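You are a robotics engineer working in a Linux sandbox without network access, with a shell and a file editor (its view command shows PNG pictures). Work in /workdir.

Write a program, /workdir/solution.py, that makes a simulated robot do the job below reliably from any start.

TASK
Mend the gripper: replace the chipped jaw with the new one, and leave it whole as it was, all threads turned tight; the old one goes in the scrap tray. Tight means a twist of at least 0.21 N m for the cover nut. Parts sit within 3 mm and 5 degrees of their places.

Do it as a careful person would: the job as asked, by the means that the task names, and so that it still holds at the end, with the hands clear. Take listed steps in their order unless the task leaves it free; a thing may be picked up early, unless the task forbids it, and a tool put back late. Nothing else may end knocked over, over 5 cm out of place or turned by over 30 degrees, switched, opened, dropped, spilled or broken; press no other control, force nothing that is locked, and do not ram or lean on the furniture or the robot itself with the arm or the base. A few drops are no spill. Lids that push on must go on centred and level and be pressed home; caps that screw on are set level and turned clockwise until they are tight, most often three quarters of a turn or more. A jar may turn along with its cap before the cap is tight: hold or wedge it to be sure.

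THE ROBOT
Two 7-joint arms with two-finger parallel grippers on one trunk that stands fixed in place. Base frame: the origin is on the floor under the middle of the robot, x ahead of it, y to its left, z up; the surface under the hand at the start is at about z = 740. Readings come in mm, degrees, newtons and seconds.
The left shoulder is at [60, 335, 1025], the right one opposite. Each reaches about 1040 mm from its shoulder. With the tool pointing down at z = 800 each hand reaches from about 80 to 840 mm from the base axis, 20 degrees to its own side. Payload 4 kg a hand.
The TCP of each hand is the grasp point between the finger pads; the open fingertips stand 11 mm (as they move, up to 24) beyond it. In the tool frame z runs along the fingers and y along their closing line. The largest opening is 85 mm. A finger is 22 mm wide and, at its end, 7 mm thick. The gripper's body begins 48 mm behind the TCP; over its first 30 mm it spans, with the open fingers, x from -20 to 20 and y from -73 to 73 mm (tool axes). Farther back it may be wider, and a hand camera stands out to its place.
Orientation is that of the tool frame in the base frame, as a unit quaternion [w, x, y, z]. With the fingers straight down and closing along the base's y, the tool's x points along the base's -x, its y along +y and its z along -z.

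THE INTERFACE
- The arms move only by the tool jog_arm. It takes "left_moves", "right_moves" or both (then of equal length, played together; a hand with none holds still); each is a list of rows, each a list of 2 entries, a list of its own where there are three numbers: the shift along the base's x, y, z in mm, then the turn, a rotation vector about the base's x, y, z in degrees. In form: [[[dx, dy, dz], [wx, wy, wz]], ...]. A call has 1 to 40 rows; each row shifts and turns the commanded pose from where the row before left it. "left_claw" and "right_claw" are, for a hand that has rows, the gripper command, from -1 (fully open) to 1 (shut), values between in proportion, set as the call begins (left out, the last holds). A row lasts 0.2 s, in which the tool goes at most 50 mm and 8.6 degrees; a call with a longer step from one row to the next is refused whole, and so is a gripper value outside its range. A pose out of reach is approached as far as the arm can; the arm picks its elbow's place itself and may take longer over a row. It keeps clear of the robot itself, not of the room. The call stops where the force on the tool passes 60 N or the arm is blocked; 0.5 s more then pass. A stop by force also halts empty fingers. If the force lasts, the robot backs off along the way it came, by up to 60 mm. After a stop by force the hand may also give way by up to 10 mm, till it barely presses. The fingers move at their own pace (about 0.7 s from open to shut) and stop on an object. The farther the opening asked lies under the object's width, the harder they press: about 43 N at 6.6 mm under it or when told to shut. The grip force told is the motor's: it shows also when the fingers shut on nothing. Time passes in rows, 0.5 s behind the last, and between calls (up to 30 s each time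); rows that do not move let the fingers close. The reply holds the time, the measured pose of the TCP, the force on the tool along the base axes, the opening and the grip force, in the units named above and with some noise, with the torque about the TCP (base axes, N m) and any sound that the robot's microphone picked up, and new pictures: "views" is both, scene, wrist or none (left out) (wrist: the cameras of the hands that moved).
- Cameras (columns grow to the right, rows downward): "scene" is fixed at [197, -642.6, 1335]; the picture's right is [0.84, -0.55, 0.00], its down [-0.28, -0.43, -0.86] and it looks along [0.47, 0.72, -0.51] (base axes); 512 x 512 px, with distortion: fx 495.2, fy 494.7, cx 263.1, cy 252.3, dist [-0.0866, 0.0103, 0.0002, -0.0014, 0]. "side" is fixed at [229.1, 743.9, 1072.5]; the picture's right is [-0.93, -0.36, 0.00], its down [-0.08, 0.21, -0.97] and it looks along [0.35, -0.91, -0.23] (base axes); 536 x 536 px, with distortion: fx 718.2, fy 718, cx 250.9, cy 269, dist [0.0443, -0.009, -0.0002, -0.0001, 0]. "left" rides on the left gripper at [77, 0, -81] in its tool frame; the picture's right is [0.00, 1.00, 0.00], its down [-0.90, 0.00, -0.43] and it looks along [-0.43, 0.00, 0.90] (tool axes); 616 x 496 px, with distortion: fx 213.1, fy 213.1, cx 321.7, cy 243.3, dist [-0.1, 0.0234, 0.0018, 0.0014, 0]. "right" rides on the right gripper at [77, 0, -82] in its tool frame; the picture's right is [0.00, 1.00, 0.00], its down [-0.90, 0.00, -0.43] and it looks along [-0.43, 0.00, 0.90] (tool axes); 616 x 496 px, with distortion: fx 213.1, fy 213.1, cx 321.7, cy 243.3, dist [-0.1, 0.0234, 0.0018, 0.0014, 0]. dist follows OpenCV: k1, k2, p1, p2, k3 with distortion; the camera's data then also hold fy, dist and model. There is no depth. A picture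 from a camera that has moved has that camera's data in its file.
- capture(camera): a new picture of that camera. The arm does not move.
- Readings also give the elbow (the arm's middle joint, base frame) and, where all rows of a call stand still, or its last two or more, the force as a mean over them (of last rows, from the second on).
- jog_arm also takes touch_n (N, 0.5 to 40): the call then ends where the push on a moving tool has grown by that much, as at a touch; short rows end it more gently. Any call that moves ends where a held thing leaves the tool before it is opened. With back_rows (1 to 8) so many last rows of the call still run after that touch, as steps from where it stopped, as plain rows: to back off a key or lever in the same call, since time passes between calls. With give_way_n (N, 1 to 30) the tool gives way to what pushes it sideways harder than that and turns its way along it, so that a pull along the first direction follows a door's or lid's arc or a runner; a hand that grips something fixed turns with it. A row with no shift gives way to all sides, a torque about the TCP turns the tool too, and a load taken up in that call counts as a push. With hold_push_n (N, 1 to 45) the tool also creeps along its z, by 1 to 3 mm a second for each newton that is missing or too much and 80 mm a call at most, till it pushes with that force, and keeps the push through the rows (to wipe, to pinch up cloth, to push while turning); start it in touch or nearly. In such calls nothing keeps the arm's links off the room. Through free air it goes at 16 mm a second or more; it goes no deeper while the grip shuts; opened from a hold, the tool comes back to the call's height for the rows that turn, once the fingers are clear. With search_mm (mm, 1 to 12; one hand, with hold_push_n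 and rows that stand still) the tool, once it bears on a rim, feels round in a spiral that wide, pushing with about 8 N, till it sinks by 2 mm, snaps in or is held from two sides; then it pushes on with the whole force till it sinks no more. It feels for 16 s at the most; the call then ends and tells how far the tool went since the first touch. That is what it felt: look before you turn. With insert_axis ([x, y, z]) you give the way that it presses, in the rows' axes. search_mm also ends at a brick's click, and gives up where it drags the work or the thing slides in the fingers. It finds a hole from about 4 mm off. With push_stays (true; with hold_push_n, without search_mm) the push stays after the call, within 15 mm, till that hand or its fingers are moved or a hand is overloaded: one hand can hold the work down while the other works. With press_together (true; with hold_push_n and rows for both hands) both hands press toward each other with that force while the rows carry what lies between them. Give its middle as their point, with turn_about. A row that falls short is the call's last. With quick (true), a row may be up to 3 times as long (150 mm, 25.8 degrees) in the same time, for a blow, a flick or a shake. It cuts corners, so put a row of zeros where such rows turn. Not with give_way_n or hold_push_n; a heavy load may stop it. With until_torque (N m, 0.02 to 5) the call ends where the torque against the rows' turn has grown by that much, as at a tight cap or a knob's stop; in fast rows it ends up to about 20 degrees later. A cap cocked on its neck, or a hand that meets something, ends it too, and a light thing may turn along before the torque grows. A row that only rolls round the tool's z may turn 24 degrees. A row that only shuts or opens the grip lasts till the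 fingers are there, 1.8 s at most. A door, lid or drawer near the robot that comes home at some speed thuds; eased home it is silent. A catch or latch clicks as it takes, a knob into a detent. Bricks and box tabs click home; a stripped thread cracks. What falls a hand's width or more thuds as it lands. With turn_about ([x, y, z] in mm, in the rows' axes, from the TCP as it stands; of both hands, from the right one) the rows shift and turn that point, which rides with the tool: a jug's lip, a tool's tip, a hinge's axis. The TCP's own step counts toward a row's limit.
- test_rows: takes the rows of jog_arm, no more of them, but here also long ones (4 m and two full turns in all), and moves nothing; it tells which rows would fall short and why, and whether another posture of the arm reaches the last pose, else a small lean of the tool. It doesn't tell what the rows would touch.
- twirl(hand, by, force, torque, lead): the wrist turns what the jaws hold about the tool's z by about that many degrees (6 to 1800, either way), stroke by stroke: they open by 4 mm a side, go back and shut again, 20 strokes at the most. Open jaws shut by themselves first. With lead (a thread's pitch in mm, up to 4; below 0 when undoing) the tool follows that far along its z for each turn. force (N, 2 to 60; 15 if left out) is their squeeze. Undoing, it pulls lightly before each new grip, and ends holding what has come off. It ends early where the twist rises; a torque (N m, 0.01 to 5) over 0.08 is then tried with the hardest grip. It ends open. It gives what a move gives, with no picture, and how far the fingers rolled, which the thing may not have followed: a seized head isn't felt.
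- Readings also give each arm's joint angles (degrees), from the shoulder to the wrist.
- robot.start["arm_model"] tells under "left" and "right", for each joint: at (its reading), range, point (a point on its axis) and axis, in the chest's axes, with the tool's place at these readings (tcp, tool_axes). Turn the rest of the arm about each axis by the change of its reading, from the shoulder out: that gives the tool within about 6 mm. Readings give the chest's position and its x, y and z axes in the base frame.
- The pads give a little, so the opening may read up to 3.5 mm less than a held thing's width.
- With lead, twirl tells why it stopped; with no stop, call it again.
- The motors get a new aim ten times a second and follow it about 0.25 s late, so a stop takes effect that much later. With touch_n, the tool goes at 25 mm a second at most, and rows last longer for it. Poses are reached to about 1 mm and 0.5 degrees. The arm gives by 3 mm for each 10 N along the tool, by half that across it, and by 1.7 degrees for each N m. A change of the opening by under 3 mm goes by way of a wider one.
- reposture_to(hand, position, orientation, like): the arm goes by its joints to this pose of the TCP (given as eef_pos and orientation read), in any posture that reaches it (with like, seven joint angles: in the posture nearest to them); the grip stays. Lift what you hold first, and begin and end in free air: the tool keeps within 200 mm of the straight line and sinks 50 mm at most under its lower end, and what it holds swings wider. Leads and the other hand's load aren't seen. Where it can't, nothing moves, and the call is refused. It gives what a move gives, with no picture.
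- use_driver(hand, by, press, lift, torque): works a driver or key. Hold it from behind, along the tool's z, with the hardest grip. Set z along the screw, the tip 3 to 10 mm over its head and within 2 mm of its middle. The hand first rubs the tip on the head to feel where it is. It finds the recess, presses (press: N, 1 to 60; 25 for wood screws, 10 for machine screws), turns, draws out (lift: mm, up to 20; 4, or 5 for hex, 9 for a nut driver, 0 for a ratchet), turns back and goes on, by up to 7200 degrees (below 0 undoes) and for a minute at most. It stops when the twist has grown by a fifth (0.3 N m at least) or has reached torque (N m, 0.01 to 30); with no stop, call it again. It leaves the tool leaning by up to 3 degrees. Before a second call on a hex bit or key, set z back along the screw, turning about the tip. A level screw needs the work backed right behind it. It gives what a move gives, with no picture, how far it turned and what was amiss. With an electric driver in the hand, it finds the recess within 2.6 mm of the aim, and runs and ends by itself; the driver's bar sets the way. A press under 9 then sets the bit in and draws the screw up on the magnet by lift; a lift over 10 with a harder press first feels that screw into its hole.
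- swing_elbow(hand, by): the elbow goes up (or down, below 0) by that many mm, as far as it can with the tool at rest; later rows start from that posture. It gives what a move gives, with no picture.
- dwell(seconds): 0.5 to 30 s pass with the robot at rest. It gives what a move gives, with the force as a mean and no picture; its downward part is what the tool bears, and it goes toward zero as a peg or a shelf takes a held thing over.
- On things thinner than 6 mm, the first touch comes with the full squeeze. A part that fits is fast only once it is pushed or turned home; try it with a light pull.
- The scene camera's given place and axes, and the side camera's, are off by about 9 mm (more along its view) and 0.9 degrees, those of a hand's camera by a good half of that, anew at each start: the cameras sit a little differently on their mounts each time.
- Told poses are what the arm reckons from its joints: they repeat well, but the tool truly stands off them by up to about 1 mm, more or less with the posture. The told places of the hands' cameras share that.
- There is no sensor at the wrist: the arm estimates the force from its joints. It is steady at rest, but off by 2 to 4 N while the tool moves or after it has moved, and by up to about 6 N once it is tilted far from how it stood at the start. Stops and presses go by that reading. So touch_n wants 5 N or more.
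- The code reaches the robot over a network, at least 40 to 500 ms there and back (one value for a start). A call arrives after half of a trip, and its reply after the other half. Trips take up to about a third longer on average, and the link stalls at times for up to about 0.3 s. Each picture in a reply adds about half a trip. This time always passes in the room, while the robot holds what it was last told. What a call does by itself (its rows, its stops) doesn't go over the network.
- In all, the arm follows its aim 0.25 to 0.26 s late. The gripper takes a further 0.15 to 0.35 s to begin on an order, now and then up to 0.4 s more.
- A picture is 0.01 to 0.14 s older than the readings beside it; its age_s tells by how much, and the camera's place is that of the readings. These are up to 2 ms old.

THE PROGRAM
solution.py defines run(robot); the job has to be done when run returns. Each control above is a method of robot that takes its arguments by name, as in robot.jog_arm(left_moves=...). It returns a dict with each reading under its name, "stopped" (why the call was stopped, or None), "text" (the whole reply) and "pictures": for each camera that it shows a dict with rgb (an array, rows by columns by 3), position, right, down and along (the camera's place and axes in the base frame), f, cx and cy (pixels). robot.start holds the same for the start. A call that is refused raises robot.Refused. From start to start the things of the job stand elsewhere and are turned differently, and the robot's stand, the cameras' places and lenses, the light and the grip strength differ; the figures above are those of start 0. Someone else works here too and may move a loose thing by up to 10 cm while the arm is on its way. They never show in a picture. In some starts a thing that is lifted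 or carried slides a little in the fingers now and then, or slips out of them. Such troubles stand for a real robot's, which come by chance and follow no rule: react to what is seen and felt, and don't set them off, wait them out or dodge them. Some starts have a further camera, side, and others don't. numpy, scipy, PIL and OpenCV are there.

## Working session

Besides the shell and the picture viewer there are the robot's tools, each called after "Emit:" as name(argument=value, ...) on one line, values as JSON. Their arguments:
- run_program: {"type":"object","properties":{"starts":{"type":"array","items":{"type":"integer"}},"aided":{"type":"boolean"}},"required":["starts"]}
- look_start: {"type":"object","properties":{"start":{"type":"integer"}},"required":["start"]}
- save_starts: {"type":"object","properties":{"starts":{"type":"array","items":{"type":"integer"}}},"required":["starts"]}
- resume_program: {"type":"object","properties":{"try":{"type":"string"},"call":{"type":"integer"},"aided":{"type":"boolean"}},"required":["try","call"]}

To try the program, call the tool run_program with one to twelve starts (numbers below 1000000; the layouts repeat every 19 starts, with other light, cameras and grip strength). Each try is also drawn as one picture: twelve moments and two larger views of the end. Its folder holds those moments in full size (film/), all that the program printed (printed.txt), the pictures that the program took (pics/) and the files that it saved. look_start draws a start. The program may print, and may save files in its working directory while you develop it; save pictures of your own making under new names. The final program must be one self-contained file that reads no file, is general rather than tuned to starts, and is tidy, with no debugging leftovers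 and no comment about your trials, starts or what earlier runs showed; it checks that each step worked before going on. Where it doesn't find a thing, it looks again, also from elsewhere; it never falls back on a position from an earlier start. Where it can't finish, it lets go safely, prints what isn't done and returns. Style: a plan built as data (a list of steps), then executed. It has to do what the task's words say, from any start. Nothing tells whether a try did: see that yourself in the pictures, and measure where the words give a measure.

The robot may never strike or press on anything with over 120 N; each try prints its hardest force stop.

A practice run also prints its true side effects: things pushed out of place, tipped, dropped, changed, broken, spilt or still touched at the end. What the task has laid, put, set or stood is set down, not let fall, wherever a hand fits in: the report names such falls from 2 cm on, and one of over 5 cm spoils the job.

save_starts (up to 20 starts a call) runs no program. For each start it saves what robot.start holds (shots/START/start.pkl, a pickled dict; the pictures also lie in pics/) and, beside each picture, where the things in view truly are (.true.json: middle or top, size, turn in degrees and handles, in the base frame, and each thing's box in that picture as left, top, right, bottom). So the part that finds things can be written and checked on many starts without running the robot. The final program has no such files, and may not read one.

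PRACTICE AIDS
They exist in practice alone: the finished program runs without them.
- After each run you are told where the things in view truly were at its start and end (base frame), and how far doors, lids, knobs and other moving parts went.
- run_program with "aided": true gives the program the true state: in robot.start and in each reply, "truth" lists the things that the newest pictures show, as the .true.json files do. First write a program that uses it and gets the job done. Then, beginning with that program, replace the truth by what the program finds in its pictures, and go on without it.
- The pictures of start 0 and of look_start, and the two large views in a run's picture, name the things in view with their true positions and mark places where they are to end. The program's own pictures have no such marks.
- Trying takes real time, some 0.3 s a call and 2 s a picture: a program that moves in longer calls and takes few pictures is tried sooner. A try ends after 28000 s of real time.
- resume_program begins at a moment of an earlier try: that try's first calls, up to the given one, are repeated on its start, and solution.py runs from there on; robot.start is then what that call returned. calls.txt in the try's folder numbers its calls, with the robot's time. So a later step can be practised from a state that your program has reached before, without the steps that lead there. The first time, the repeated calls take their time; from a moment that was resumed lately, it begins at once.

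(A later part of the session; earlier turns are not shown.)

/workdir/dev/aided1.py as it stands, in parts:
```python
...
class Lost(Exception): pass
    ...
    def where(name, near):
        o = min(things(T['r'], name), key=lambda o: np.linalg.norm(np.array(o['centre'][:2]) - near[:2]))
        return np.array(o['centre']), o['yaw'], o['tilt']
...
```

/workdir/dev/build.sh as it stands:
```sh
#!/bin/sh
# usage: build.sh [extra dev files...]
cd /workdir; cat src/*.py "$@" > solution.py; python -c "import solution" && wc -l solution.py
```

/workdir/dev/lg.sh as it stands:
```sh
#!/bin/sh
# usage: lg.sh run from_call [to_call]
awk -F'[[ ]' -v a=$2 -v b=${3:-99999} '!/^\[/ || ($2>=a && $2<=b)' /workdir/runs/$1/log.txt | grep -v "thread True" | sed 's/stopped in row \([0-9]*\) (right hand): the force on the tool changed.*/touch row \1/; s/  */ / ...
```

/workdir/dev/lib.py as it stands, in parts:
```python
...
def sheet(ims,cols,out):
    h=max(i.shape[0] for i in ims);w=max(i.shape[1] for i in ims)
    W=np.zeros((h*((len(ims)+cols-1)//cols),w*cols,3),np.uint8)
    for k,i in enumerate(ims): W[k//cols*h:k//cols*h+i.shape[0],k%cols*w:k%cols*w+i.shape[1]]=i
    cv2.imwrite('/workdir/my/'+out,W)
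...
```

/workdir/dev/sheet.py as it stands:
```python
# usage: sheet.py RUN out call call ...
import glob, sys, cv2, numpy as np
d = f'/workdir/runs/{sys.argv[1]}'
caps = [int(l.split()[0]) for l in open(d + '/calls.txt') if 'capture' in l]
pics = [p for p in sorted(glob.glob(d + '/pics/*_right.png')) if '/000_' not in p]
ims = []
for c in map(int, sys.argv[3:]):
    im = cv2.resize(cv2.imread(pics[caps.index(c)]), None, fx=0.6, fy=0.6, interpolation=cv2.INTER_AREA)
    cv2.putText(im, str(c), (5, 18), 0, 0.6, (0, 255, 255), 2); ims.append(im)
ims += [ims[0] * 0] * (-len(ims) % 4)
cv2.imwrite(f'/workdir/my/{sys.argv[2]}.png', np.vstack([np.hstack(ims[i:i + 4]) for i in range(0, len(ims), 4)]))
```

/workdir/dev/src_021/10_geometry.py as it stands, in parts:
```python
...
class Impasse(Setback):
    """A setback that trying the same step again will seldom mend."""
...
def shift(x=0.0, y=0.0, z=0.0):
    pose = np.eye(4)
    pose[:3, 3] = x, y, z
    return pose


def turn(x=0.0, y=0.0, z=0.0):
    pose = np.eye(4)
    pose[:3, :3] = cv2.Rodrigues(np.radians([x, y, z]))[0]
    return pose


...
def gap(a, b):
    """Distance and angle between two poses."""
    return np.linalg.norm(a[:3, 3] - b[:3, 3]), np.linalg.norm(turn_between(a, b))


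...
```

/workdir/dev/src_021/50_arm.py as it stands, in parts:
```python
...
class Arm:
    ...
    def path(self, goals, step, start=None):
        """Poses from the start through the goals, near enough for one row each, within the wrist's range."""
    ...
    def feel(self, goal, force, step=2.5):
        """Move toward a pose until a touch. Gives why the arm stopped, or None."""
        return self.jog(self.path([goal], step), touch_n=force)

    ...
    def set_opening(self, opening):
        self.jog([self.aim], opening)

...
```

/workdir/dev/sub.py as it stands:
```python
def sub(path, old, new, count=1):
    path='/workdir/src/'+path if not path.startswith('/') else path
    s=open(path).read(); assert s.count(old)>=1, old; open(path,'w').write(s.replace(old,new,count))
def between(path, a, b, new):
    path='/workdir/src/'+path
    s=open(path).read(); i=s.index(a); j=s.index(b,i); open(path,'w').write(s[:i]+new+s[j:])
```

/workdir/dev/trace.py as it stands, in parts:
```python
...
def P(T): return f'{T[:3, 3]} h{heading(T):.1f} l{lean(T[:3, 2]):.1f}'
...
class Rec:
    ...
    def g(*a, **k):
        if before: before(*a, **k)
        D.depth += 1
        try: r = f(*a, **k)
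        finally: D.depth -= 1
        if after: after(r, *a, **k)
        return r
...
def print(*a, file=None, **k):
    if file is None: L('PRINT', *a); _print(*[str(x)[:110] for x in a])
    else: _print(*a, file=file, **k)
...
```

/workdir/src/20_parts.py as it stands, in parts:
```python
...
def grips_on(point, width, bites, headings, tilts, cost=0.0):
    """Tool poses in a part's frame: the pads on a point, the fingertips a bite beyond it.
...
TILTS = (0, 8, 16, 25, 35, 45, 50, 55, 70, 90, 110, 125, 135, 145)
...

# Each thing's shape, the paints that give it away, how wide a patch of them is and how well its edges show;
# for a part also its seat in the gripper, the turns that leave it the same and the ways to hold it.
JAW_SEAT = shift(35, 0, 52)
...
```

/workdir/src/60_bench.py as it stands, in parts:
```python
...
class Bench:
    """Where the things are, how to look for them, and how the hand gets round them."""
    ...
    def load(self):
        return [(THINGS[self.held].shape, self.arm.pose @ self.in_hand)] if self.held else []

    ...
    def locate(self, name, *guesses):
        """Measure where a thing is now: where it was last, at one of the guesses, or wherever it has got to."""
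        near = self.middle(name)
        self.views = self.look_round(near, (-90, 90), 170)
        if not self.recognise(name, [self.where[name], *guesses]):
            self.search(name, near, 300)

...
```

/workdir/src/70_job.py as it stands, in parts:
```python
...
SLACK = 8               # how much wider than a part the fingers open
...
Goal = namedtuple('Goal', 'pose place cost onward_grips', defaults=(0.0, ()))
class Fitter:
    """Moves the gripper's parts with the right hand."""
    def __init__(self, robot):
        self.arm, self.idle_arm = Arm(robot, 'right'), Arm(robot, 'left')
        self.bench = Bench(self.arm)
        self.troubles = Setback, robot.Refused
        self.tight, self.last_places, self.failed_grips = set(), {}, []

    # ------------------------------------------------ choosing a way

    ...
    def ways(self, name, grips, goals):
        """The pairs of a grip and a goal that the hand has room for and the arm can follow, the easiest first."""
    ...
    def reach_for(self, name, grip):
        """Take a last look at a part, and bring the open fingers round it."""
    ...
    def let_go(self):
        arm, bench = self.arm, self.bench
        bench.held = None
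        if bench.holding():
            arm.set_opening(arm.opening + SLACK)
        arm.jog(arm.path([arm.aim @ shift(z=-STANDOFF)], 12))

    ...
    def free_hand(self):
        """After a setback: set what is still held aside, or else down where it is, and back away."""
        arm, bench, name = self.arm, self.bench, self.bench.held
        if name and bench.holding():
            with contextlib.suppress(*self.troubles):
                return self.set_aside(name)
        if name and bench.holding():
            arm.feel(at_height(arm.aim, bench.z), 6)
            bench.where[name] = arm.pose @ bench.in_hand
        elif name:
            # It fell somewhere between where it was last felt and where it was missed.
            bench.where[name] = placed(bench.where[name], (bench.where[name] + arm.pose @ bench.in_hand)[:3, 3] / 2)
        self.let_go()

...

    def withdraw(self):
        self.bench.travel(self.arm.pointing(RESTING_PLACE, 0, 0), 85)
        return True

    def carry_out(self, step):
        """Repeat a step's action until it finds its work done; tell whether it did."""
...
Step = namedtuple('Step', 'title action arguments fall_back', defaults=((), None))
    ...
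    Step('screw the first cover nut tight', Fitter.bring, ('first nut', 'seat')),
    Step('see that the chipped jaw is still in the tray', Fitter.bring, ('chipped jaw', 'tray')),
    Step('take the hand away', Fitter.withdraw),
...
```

View /workdir/runs/023_start119/film.png

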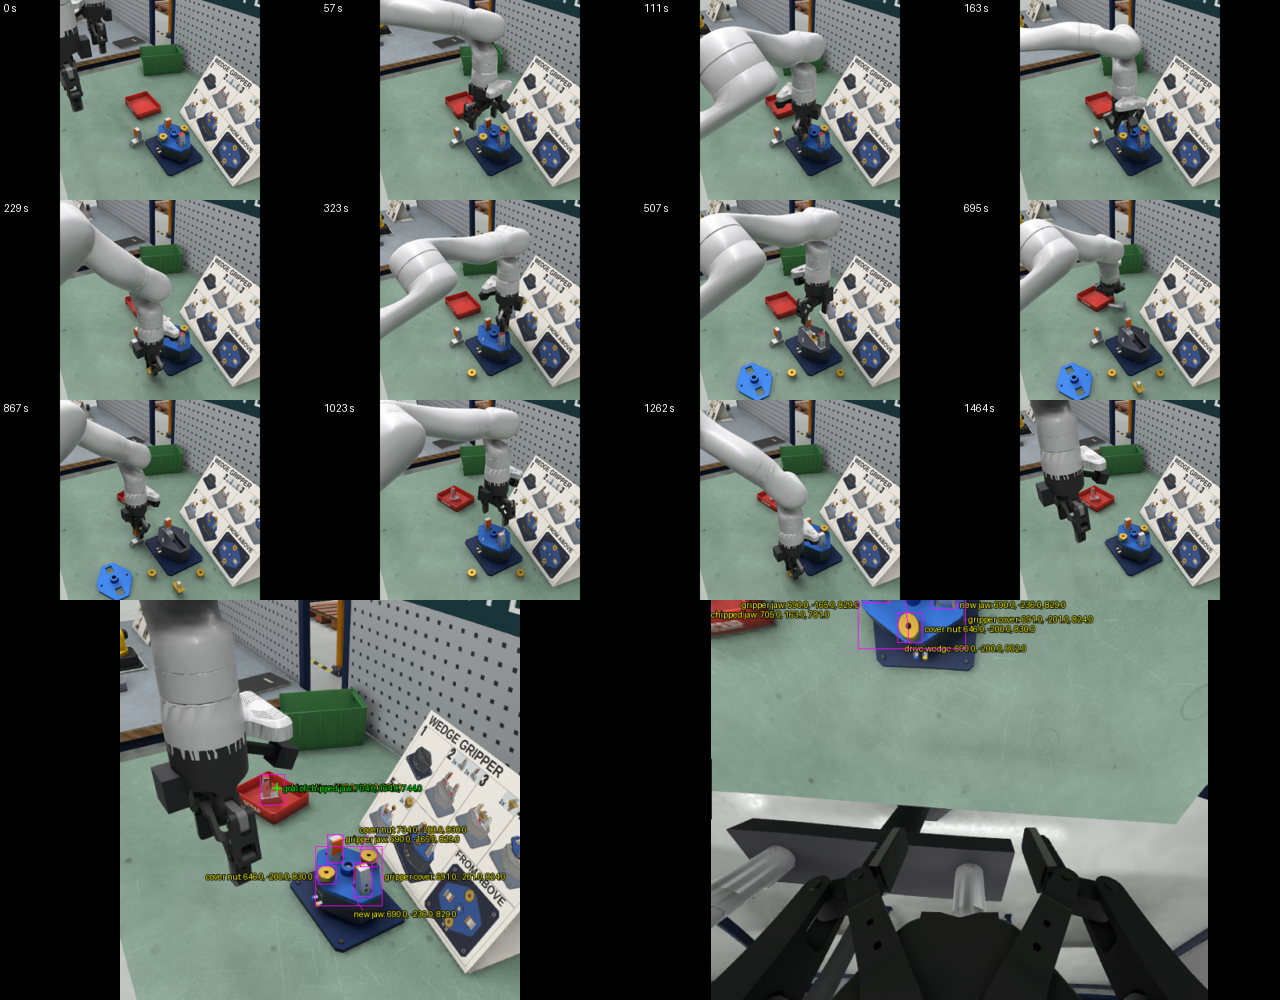

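```bash
cd /workdir && python dev/sheet.py 023_start119 s119 225 227 239 243 245 265 267 270 275 277 281 284
```

```text
(no output)
```

View /workdir/my/s119.png

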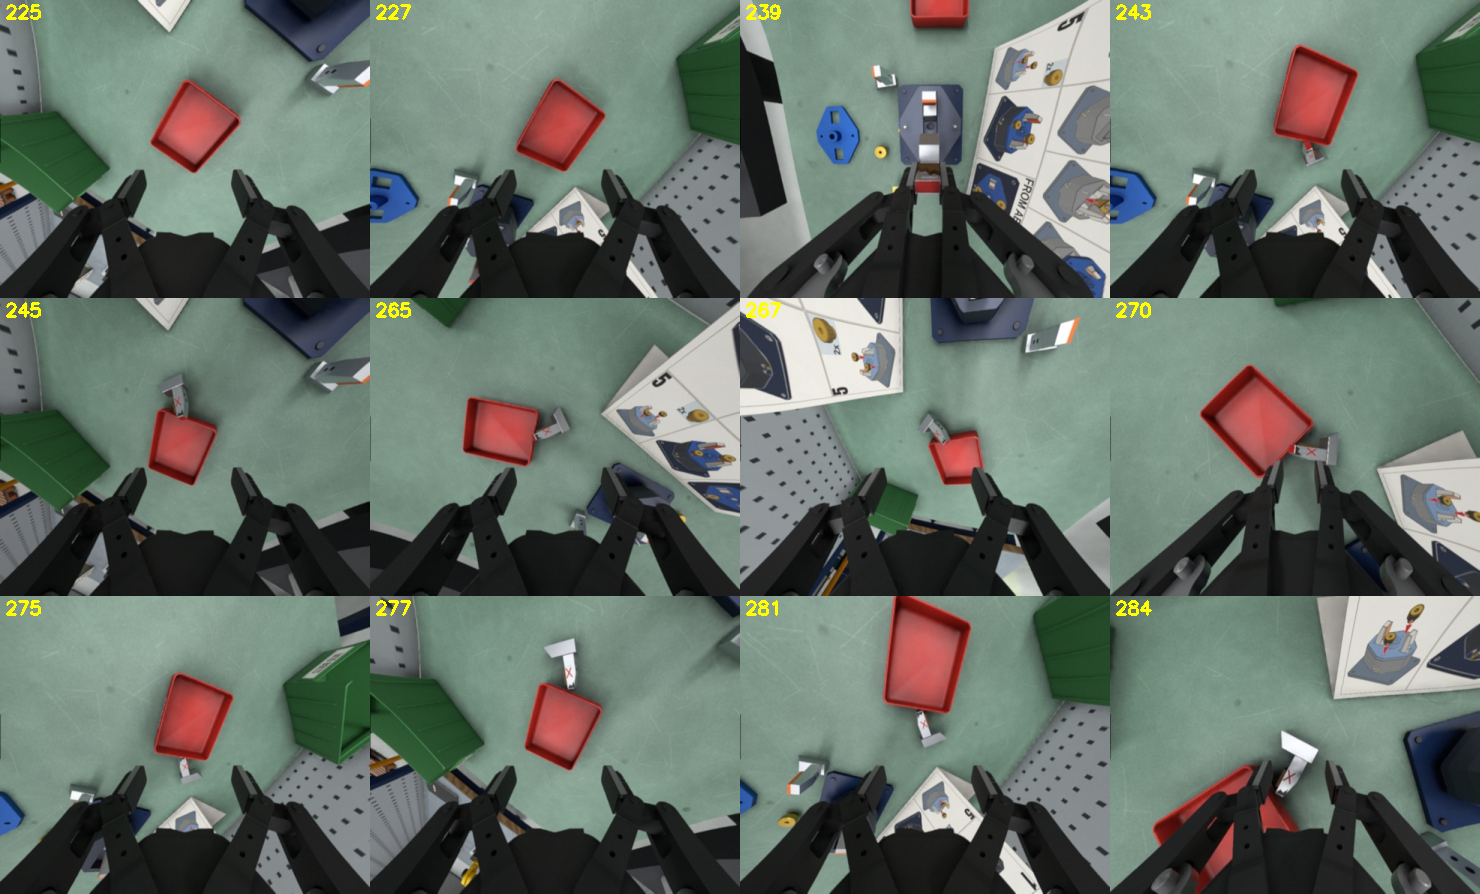

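```bash
cd /workdir
python - <<'E'
import glob, pickle, numpy as np
n = moved = 0
for d in sorted(glob.glob('runs/0*/log.pkl')):
    f = open(d, 'rb'); P = []
    try:
        while True:
            r = pickle.load(f)[-1]
            P += [o['centre'] for o in (r.get('truth') or []) if o['name'] == 'scrap tray' and 'centre' in o]
    except EOFError: pass
    if len(P) > 10:
        n += 1; m = np.ptp(np.array(P), axis=0)
        if m.max() > 2: print(d, m.round(1))
print(n, 'runs')
E
cat dev/faults.py | head -30
```

```text
runs/012_start1/log.pkl [15.  8.  1.]
64 runs

# ======== development: let parts fall on purpose to practise the recovery
DROP = 0.5
_go = Arm.go; _rng = None; _seen = set()
def _faulty(arm, *goals, step=45, **options):
    global _rng
    _rng = _rng or np.random.default_rng(int(abs(D.robot.start['right_eef_pos'][0] * 10)) + 1)
    b = D.fitter.bench
    if step == 30 and b.held:
        key = b.held, 'chipped jaw' in D.fitter.last_places
        if key not in _seen:
            _seen.add(key)
            if _rng.random() < DROP:
                poses = arm.path(goals, step); k = int(_rng.integers(0, len(poses) - 1))
                L('INJECT drop', b.held, k, len(poses))
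                if k: arm.jog(poses[:k])
                arm.jog(poses[k:], arm.opening + 4); arm.jog([shift(z=25) @ arm.aim]); arm.set_opening(0)
                return
    return _go(arm, *goals, step=step, **options)
Arm.go = _faulty
```

```bash
cd /workdir && python - <<'E'
import sys; sys.path.insert(0, 'dev')
from sub import sub
sub('20_parts.py', """
# Each thing's shape, the paints""", """TRAY_GRIPS = [grip for side in (-1, 1) for aside in (-30, 0, 30)
              for grip in grips_on((aside, 58 * side, 35), 4, [15], (0, 180), TILTS[:6], abs(aside) / 30)
              + grips_on((73 * side, aside, 35), 4, [15], (90, 270), TILTS[:6], abs(aside) / 30)]

# Each thing's shape, the paints""")
sub('70_job.py', """        self.tight, self.last_places, self.failed_grips = set(), {}, []
""", """        self.tight, self.last_places, self.failed_grips = set(), {}, []
        self.before_any_fall = {}
""")
sub('70_job.py', """        elif name:
            # It fell""", """        elif name:
            self.before_any_fall = self.before_any_fall or dict(bench.where)
            # It fell""")
sub('70_job.py', """    def withdraw(self):
""", '''    def put_back_tray(self):
        """Look whether a falling part has knocked the tray aside. If so, slide it back by its wall."""
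        if not self.before_any_fall:
            return True
        arm, bench = self.arm, self.bench
        places = [self.before_any_fall['tray'] @ turn(z=angle) for angle in (0, 180)]
        bench.locate('tray', places[0])
        place = min(places, key=lambda pose: gap(bench.where['tray'], pose)[1])
        if np.less(gap(bench.where['tray'], place), (38, 22)).all():
            return True
        for grip, _ in self.ways('tray', TRAY_GRIPS, [Goal(place, 'bench')]):
            self.reach_for('tray', grip)
            arm.set_opening(grip.width)
            arm.feel(place @ grip.pose, 15, step=4)
            arm.set_opening(grip.width + SLACK)
            self.let_go()
            return False
        raise Impasse('the hand finds no way to take the tray')

    def withdraw(self):
''')
sub('70_job.py', "    Step('see that the chipped jaw is still", "    Step('see that the scrap tray is in its place', Fitter.put_back_tray),\n    Step('see that the chipped jaw is still")
E
cat > dev/t_tray.py <<'E'


# ======== dev test: put the new jaw in the tray, slide the tray off and back with put_back_tray
def _tray_test(f):
    b = f.bench; rng = np.random.default_rng(int(f.arm.robot.start['right_eef_pos'][0] * 10))
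    b.locate('tray'); home = b.where['tray']
    for k in range(2):
        a = rng.uniform(30, 150) if k == 0 else rng.uniform(60, 220)
        off = shift(*(rng.uniform(55, 85) * np.array([math.cos(math.radians(a)), math.sin(math.radians(a)), 0]))) @ home @ turn(z=rng.uniform(-35, 35))
        for place in (off, home):
            f.before_any_fall = {'tray': place}
            ok = f.carry_out(Step('', Fitter.put_back_tray))
            ok2 = f.carry_out(Step('', Fitter.bring, ('new jaw', 'tray')))
            print('tray', ok, ok2, P(place), '->', np.round(min((gap(b.where['tray'], place @ turn(z=t)) for t in (0, 180)), key=lambda g: g[1]), 1))
    return True
PLAN = PLAN[:3] + [Step('x', Fitter.bring, ('new jaw', 'tray')), Step('test', _tray_test), PLAN[-1]]
E
dev/build.sh dev/trace.py dev/t_tray.py
```

```text
1758 solution.py
```

Emit:
run_program(starts=[5,6,7,8], aided=true)

```text
start 5: the program ran to its end; ended at 506 s after 175 calls; force stops 0; side effects: none; picture: runs/024_start5/film.png
truly, at the start (base frame, mm): gripper jaw middle [690.0, -165.0, 829.0], turned 90.0 degrees; new jaw middle [585.0, -99.0, 777.0], turned 7.0 degrees; gripper cover middle [690.0, -200.0, 824.0], turned -90.0 degrees; cover nut middle [646.0, -200.0, 830.0], turned -90.0 degrees; cover nut middle [734.0, -200.0, 830.0], turned -90.0 degrees; chipped jaw middle [690.0, -235.0, 829.0], turned -90.0 degrees; scrap top [710.0, 100.0, 744.0], turned -90.0 degrees; scrap tray middle [710.0, 100.0, 757.0], turned -90.0 degrees
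truly, at the end (base frame, mm): gripper jaw middle [690.0, -165.0, 829.0], turned 90.0 degrees; new jaw middle [702.0, 77.0, 781.0], turned 36.0 degrees; gripper cover middle [690.0, -200.0, 824.0], turned -90.0 degrees; cover nut middle [646.0, -200.0, 830.0], turned -90.0 degrees; cover nut middle [734.0, -200.0, 830.0], turned -90.0 degrees; chipped jaw middle [690.0, -235.0, 829.0], turned -90.0 degrees; scrap top [713.0, 101.0, 744.0], turned -90.0 degrees
tray True True [762.4 152.5 739.7] h114.3 l0.0 -> [0.3 0.6]
tray True True [709.9 100.4 739.7] h89.6 l0.0 -> [14.4  0.6]
tray True True [720.9 154.9 739.7] h106.7 l0.0 -> [1.5 0.7]
tray True True [709.9 100.4 739.7] h89.6 l0.0 -> [3.5 0.2]
The gripper is mended.

start 6: the program ran to its end; ended at 375 s after 139 calls; force stops 0; side effects: none; picture: runs/024_start6/film.png
truly, at the start (base frame, mm): gripper jaw middle [640.0, -15.0, 829.0], turned 90.0 degrees; new jaw middle [535.0, -290.0, 777.0], turned 98.0 degrees; gripper cover middle [640.0, -50.0, 824.0], turned -90.0 degrees; cover nut middle [596.0, -50.0, 830.0], turned -90.0 degrees; cover nut middle [684.0, -50.0, 830.0], turned -90.0 degrees; chipped jaw middle [640.0, -85.0, 829.0], turned -90.0 degrees; scrap top [660.0, 250.0, 744.0], turned -90.0 degrees; scrap tray middle [660.0, 250.0, 757.0], turned -90.0 degrees
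truly, at the end (base frame, mm): gripper jaw middle [640.0, -15.0, 829.0], turned 90.0 degrees; new jaw middle [647.0, 251.0, 781.0], turned -140.0 degrees; drive wedge middle [640.0, -50.0, 802.0], turned -90.0 degrees; gripper cover middle [640.0, -50.0, 824.0], turned -90.0 degrees; cover nut middle [596.0, -50.0, 830.0], turned -90.0 degrees; cover nut middle [684.0, -50.0, 830.0], turned -90.0 degrees; chipped jaw middle [640.0, -85.0, 829.0], turned -90.0 degrees; scrap top [658.0, 250.0, 744.0], turned -90.0 degrees
tray True True [697.5 304.9 740.2] h-63.0 l0.0 -> [14.4  0.1]
tray True True [661.3 250.8 740.2] h-90.2 l0.0 -> [1.7 0.3]
Setback: the hand finds no way to take the tray.
Setback: the hand finds no way to take the tray.
tray False True [681.7 329.6 740.2] h-99.7 l0.0 -> [81.6  9.2]
tray True True [661.3 250.8 740.2] h-90.2 l0.0 -> [1.7 0.2]
The gripper is mended.

start 7: the program ran to its end; ended at 870 s after 337 calls; force stops 0; side effects: none; picture: runs/024_start7/film.png
truly, at the start (base frame, mm): gripper jaw middle [590.0, -165.0, 829.0], turned 90.0 degrees; new jaw middle [379.0, -314.0, 777.0], turned 108.0 degrees; gripper cover middle [590.0, -200.0, 824.0], turned -90.0 degrees; cover nut middle [546.0, -200.0, 830.0], turned -90.0 degrees; cover nut middle [634.0, -200.0, 830.0], turned -90.0 degrees; chipped jaw middle [590.0, -235.0, 829.0], turned -90.0 degrees; scrap top [610.0, 100.0, 744.0], turned -90.0 degrees; scrap tray middle [610.0, 100.0, 757.0], turned -90.0 degrees; leaflet middle [842.0, -122.0, 873.0], turned -85.0 degrees
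truly, at the end (base frame, mm): gripper jaw middle [590.0, -165.0, 829.0], turned 90.0 degrees; new jaw middle [589.0, 105.0, 781.0], turned 162.0 degrees; drive wedge middle [590.0, -200.0, 802.0], turned -90.0 degrees; gripper cover middle [590.0, -200.0, 824.0], turned -90.0 degrees; cover nut middle [546.0, -200.0, 830.0], turned -90.0 degrees; cover nut middle [634.0, -200.0, 830.0], turned -90.0 degrees; chipped jaw middle [590.0, -235.0, 829.0], turned -90.0 degrees; scrap top [598.0, 102.0, 744.0], turned -93.0 degrees
tray True True [666.2 153.4 739.9] h-68.9 l0.0 -> [19.2  0. ]
tray True True [609.3 100.6 739.9] h-90.2 l0.0 -> [5.9 0. ]
Setback: the arm stopped on its way (stopped in row 9 (right hand): the force on the tool changed by as much a
Setback: the arm stopped on its way (stopped in row 10 (right hand): the force on the tool changed by as much 
Setback: the arm stopped on its way (stopped in row 10 (right hand): the force on the tool changed by as much 
Setback: the arm stopped on its way (stopped in row 10 (right hand): the force on the tool changed by as much 
Setback: the arm stopped on its way (stopped in row 10 (right hand): the force on the tool changed by as much 
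Setback: the arm stopped on its way (stopped in row 10 (right hand): the force on the tool changed by as much 
Setback: the arm stopped on its way (stopped in row 10 (right hand): the force on the tool changed by as much 
Setback: the arm stopped on its way (stopped in row 10 (right hand): the force on the tool changed by as much 
Setback: the arm stopped on its way (stopped in row 10 (right hand): the force on the tool changed by as much 
Setback: the arm stopped on its way (stopped in row 10 (right hand): the force on the tool changed by as much 
Setback: the arm stopped on its way (stopped in row 10 (right hand): the force on the tool changed by as much 
Setback: the arm stopped on its way (stopped in row 10 (right hand): the force on the tool changed by as much 
Setback: the arm stopped on its way (stopped in row 10 (right hand): the force on the tool changed by as much 
Setback: the arm stopped on its way (stopped in row 9 (right hand): the force on the tool changed by as much a
Setback: the arm stopped on its way (stopped in row 10 (right hand): the force on the tool changed by as much 
tray False True [531.   80.  739.9] h-107.1 l0.0 -> [48.1  2. ]
tray True True [609.3 100.6 739.9] h-90.2 l0.0 -> [12.1  3.3]
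The gripper is mended.

start 8: the program ran to its end; ended at 438 s after 169 calls; force stops 0; side effects: none; picture: runs/024_start8/film.png
truly, at the start (base frame, mm): gripper jaw middle [590.0, -15.0, 829.0], turned 90.0 degrees; new jaw middle [410.0, -67.0, 777.0], turned -50.0 degrees; gripper cover middle [590.0, -50.0, 824.0], turned -90.0 degrees; cover nut middle [546.0, -50.0, 830.0], turned -90.0 degrees; cover nut middle [634.0, -50.0, 830.0], turned -90.0 degrees; chipped jaw middle [590.0, -85.0, 829.0], turned -90.0 degrees; scrap top [610.0, 250.0, 744.0], turned -90.0 degrees; scrap tray middle [610.0, 250.0, 757.0], turned -90.0 degrees
truly, at the end (base frame, mm): gripper jaw middle [590.0, -15.0, 829.0], turned 90.0 degrees; new jaw middle [604.0, 231.0, 781.0], turned -111.0 degrees; drive wedge middle [590.0, -50.0, 802.0], turned -90.0 degrees; gripper cover middle [590.0, -50.0, 824.0], turned -90.0 degrees; cover nut middle [546.0, -50.0, 830.0], turned -90.0 degrees; cover nut middle [634.0, -50.0, 830.0], turned -90.0 degrees; chipped jaw middle [590.0, -85.0, 829.0], turned -90.0 degrees; scrap top [613.0, 251.0, 744.0], turned -91.0 degrees
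tray True True [620.  335.8 741.3] h-107.6 l0.0 -> [3.1 0.7]
tray True True [613.8 251.7 741.3] h-90.9 l0.0 -> [2.9 0.8]
tray True True [557.  227.9 741.3] h-92.4 l0.0 -> [16.3  0.7]
tray True True [613.8 251.7 741.3] h-90.9 l0.0 -> [3.2 1.3]
The gripper is mended.
```

```bash
cd /workdir; dev/lg.sh 024_start7 45 175 | grep -E "WAY tray|LOCATED tray|touch|LOCATED new" | cut -c1-175 | head -24; dev/lg.sh 024_start8 45 175 | grep -E "touch" | cut -c1-150
```

```text
[47] LOCATED tray [609.3 100.6 739.9] h-90.0 l0.0 ERR [-0.7 0.6 0.4] yaw -0.0 tilt 0
[51] LOCATED new jaw [598.1 100.8 743.9] h166.4 l0.0 ERR [ 0. 0.8 -0.1] yaw -0.6 tilt 0
[55] LOCATED tray [609.3 100.6 739.9] h-90.2 l0.0 ERR [-0.7 0.6 0.4] yaw -0.2 tilt 0
[59] LOCATED tray [609.4 98.6 739.9] h-90.2 l0.0 ERR [-0.6 -1.4 0.4] yaw -0.2 tilt 0
[77] LOCATED tray [622.1 136.9 739.9] h111.2 l0.0 ERR [0.1 0.9 0.4] yaw -179.8 tilt 0
[89] LOCATED tray [624.6 137.7 739.9] h112.3 l0.0 ERR [0.6 0.7 0.4] yaw -179.7 tilt 0
[101] LOCATED tray [627.5 138. 739.9] h112.9 l0.0 ERR [-0.5 1. 0.4] yaw 179.9 tilt 0
[113] LOCATED tray [649. 146.5 739.9] h-69.1 l0.0 ERR [1. 0.5 0.4] yaw -0.1 tilt 0
[117] LOCATED tray [648.3 146.2 739.9] h-68.9 l0.0 ERR [0.3 0.2 0.4] yaw 0.1 tilt 0
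[127] LOCATED new jaw [635.1 139.5 743.9] h-170.2 l0.0 ERR [ 1. 0.5 -0.1] yaw 0.8 tilt 0
[131] LOCATED tray [648.3 146.4 739.9] h-68.6 l0.0 ERR [0.3 0.4 0.4] yaw 0.4 tilt 0
[143] LOCATED tray [615.6 100.1 739.9] h-90.5 l0.0 ERR [-0.4 0.1 0.4] yaw -0.5 tilt 0
[147] LOCATED tray [615.1 99.2 739.9] h-90.2 l0.0 ERR [-0.9 -0.8 0.4] yaw -0.2 tilt 0
[151] LOCATED new jaw [600.8 99.3 743.9] h168.1 l0.0 ERR [ 0.7 0.3 -0.1] yaw 0.1 tilt 0
[155] LOCATED tray [615. 99.1 739.9] h-90.4 l0.0 ERR [-1. -0.9 0.4] yaw -0.4 tilt 0
[173] LOCATED tray [579.5 65.3 739.9] h71.3 l0.0 ERR [ 2.5 -0.7 0.4] yaw -179.7 tilt 0
```

```bash
cd /workdir && python - <<'E'
import pickle, numpy as np
def log(d):
    f = open(d + '/log.pkl', 'rb')
    while True:
        try: yield pickle.load(f)
        except EOFError: return
for s, hi in ((7, 195), (8, 170)):
    print('==', s); prev = None
    for n, _, name, k, r in log(f'runs/024_start{s}'):
        if name == 'jog_arm' and 55 < n < hi and 'touch_n' in k:
            mv = np.array(k['right_moves']).sum(0).round()
            print(n, k['touch_n'], len(k['right_moves']), mv[0], 'went', (np.array(r['right_eef_pos']) - prev['right_eef_pos']).round(), 'F0', np.round(prev['right_contact_force']), 'F', np.round(r['right_contact_force']), 'w', r['right_grip_width'], r['right_grip_force'], (r['stopped'] or '')[:18])
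        if 'right_eef_pos' in r: prev = r
E
python dev/sheet.py 024_start7 t7 $(awk '$4=="capture" && $1>58 && $1<190{print $1}' runs/024_start7/calls.txt | python -c "
import sys; c=[int(x) for x in sys.stdin]; te=[int(l.split()[0]) for l in open('runs/024_start7/calls.txt') if 'test_rows' in l]
print(*[x for x in c if x-2 in te][:8])")
```

```text
== 7
63 10 10 [  6.   1. -42.] went [  6.   1. -41.] F0 [ 0. -2.  1.] F [-0. -2. -1.] w 12.0 0.1 
65 15 25 [85. 48. -0.] went [85. 47. -0.] F0 [-0. -2. -1.] F [ 0. -1.  0.] w 2.7 33.3 
81 10 11 [ 11.   5. -40.] went [ 12.   5. -39.] F0 [-1. -0.  0.] F [ 0. -2.  0.] w 12.0 0.1 
83 15 12 [44. 16. -0.] went [42. 16. -1.] F0 [ 0. -1.  0.] F [-4.  0.  2.] w 4.5 0.6 
93 10 11 [ 11.   5. -40.] went [ 12.   5. -40.] F0 [-1.  0.  1.] F [-0.  0.  0.] w 12.0 0.1 
95 15 11 [40. 14. -0.] went [39. 14. -1.] F0 [0. 0. 1.] F [-1.  1.  2.] w 3.9 0.3 
105 10 11 [ 11.   5. -41.] went [ 11.   6. -40.] F0 [-0. -1.  1.] F [-1. -2.  2.] w 12.0 0.1 
107 15 10 [37. 14. -0.] went [36. 14.  0.] F0 [-2. -2.  1.] F [-1. -2.  3.] w 2.7 33.5 
135 10 10 [  5.   3. -42.] went [  5.   2. -41.] F0 [-2.  0. -1.] F [-1.  2.  1.] w 11.7 0.1 
137 15 20 [-68. -40.  -0.] went [-68. -40.   0.] F0 [-1.  1.  0.] F [-0. -1.  0.] w 2.7 33.3 
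159 10 11 [  1.   1. -42.] went [  1.   0. -42.] F0 [ 0. -1.  1.] F [-0. -1. -0.] w 12.0 0.1 
161 15 27 [-106.  -16.   -0.] went [-105.  -16.    0.] F0 [-0. -0.  0.] F [-1. -1.  0.] w 3.9 0.3 
177 10 11 [  1.  -0. -42.] went [  1.  -1. -26.] F0 [-1. -1. -1.] F [-1. -1.  1.] w 11.7 0.0 stopped in row 9 (
186 10 11 [ -1.  -0. -42.] went [ -1.  -0. -30.] F0 [-1.  0.  0.] F [-3. -1.  2.] w 11.7 0.0 stopped in row 10 
== 8
62 10 11 [  1.  30. -30.] went [  1.  30. -29.] F0 [-1.  3.  0.] F [-1.  3. -1.] w 12.0 0.0 
64 15 18 [-8. 68.  0.] went [-7. 68.  0.] F0 [-2.  4.  0.] F [-1.  3. -1.] w 3.2 27.4 
98 10 11 [  9.  29. -30.] went [  9.  29. -30.] F0 [-0.  5. -1.] F [-1.  4.  0.] w 12.0 0.1 
100 15 17 [  6. -66.   0.] went [  5. -66.   0.] F0 [-1.  4.  0.] F [-1.  2. -1.] w 3.2 26.9 
122 10 11 [ 19.   1. -38.] went [ 18.   0. -38.] F0 [-0.  5.  1.] F [0. 4. 2.] w 12.0 0.0 
124 15 17 [-58. -28.  -0.] went [-58. -29.  -0.] F0 [0. 4. 1.] F [0. 3. 1.] w 2.9 27.6 
152 10 10 [  1.  16. -38.] went [  1.  16. -38.] F0 [-1.  3.  0.] F [-1.  2. -1.] w 12.0 0.1 
154 15 12 [39. 24. -0.] went [40. 24. -0.] F0 [-3.  3. -0.] F [-1.  2.  0.] w 2.9 27.0 
```

View /workdir/my/t7.png

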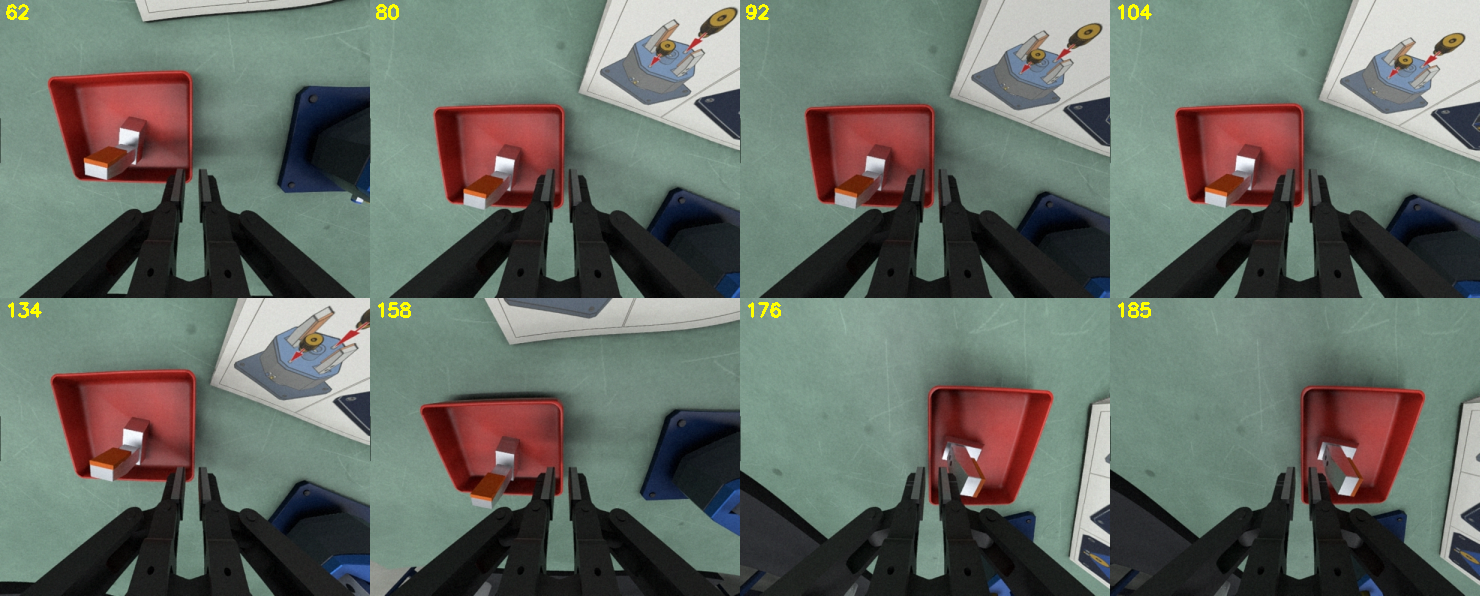

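```bash
cd /workdir && python - <<'E'
import sys; sys.path.insert(0, 'dev')
from sub import sub
sub('70_job.py', """        for grip, _ in self.ways('tray', TRAY_GRIPS, [Goal(place, 'bench')]):
            self.reach_for('tray', grip)
            arm.set_opening(grip.width)
""", """        bench.locate('chipped jaw')
        for grip, _ in self.ways('tray', TRAY_GRIPS, [Goal(place, 'bench')]):
            self.failed_grips.append(bench.where['tray'] @ grip.pose)
            self.reach_for('tray', grip)
            arm.set_opening(0)
""")
E
cat >> dev/t_tray.py <<'E'
_locate = Bench.locate
Bench.locate = lambda b, name, *g: _locate(b, 'new jaw' if name == 'chipped jaw' else name, *g)
E
dev/build.sh dev/trace.py dev/t_tray.py
```

```text
1762 solution.py
```

Emit:
run_program(starts=[7,5], aided=true)

```text
start 7: the program ran to its end; ended at 515 s after 192 calls; force stops 0; side effects: none; picture: runs/025_start7/film.png
truly, at the start (base frame, mm): gripper jaw middle [590.0, -165.0, 829.0], turned 90.0 degrees; new jaw middle [379.0, -314.0, 777.0], turned 108.0 degrees; gripper cover middle [590.0, -200.0, 824.0], turned -90.0 degrees; cover nut middle [546.0, -200.0, 830.0], turned -90.0 degrees; cover nut middle [634.0, -200.0, 830.0], turned -90.0 degrees; chipped jaw middle [590.0, -235.0, 829.0], turned -90.0 degrees; scrap top [610.0, 100.0, 744.0], turned -90.0 degrees; scrap tray middle [610.0, 100.0, 757.0], turned -90.0 degrees; leaflet middle [842.0, -122.0, 873.0], turned -85.0 degrees
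truly, at the end (base frame, mm): gripper jaw middle [590.0, -165.0, 829.0], turned 90.0 degrees; new jaw middle [596.0, 102.0, 781.0], turned 167.0 degrees; drive wedge middle [590.0, -200.0, 802.0], turned -90.0 degrees; gripper cover middle [590.0, -200.0, 824.0], turned -90.0 degrees; cover nut middle [546.0, -200.0, 830.0], turned -90.0 degrees; cover nut middle [634.0, -200.0, 830.0], turned -90.0 degrees; chipped jaw middle [590.0, -235.0, 829.0], turned -90.0 degrees; scrap top [608.0, 101.0, 744.0], turned -90.0 degrees
tray True True [666.5 153.5 739.8] h-68.7 l0.0 -> [0.1 0.1]
tray True True [609.6 100.7 739.8] h-89.9 l0.0 -> [1.2 0. ]
tray True True [531.3  80.1 739.8] h-106.8 l0.0 -> [1.9 0. ]
tray True True [609.6 100.7 739.8] h-89.9 l0.0 -> [2.1 0. ]
The gripper is mended.

start 5: the program ran to its end; ended at 548 s after 191 calls; force stops 0; side effects: none; picture: runs/025_start5/film.png
truly, at the start (base frame, mm): gripper jaw middle [690.0, -165.0, 829.0], turned 90.0 degrees; new jaw middle [585.0, -99.0, 777.0], turned 7.0 degrees; gripper cover middle [690.0, -200.0, 824.0], turned -90.0 degrees; cover nut middle [646.0, -200.0, 830.0], turned -90.0 degrees; cover nut middle [734.0, -200.0, 830.0], turned -90.0 degrees; chipped jaw middle [690.0, -235.0, 829.0], turned -90.0 degrees; scrap top [710.0, 100.0, 744.0], turned -90.0 degrees; scrap tray middle [710.0, 100.0, 757.0], turned -90.0 degrees
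truly, at the end (base frame, mm): gripper jaw middle [690.0, -165.0, 829.0], turned 90.0 degrees; new jaw middle [700.0, 78.0, 781.0], turned 37.0 degrees; gripper cover middle [690.0, -200.0, 824.0], turned -90.0 degrees; cover nut middle [646.0, -200.0, 830.0], turned -90.0 degrees; cover nut middle [734.0, -200.0, 830.0], turned -90.0 degrees; chipped jaw middle [690.0, -235.0, 829.0], turned -90.0 degrees; scrap top [711.0, 101.0, 744.0], turned -90.0 degrees
tray True True [762.5 152.2 739.7] h114.4 l0.0 -> [0.4 0.3]
tray True True [710.  100.1 739.7] h89.6 l0.0 -> [1.8 0.2]
tray True True [721.  154.6 739.7] h106.7 l0.0 -> [1.8 0.3]
tray True True [710.  100.1 739.7] h89.6 l0.0 -> [2.1 0.1]
The gripper is mended.
```

```bash
cd /workdir && dev/build.sh && awk 'length > 120' solution.py | wc -l && cp solution.py dev/final_v2.py && cp -r src dev/src_025 && dev/build.sh dev/trace.py
```

```text
1676 solution.py
0
1744 solution.py
```

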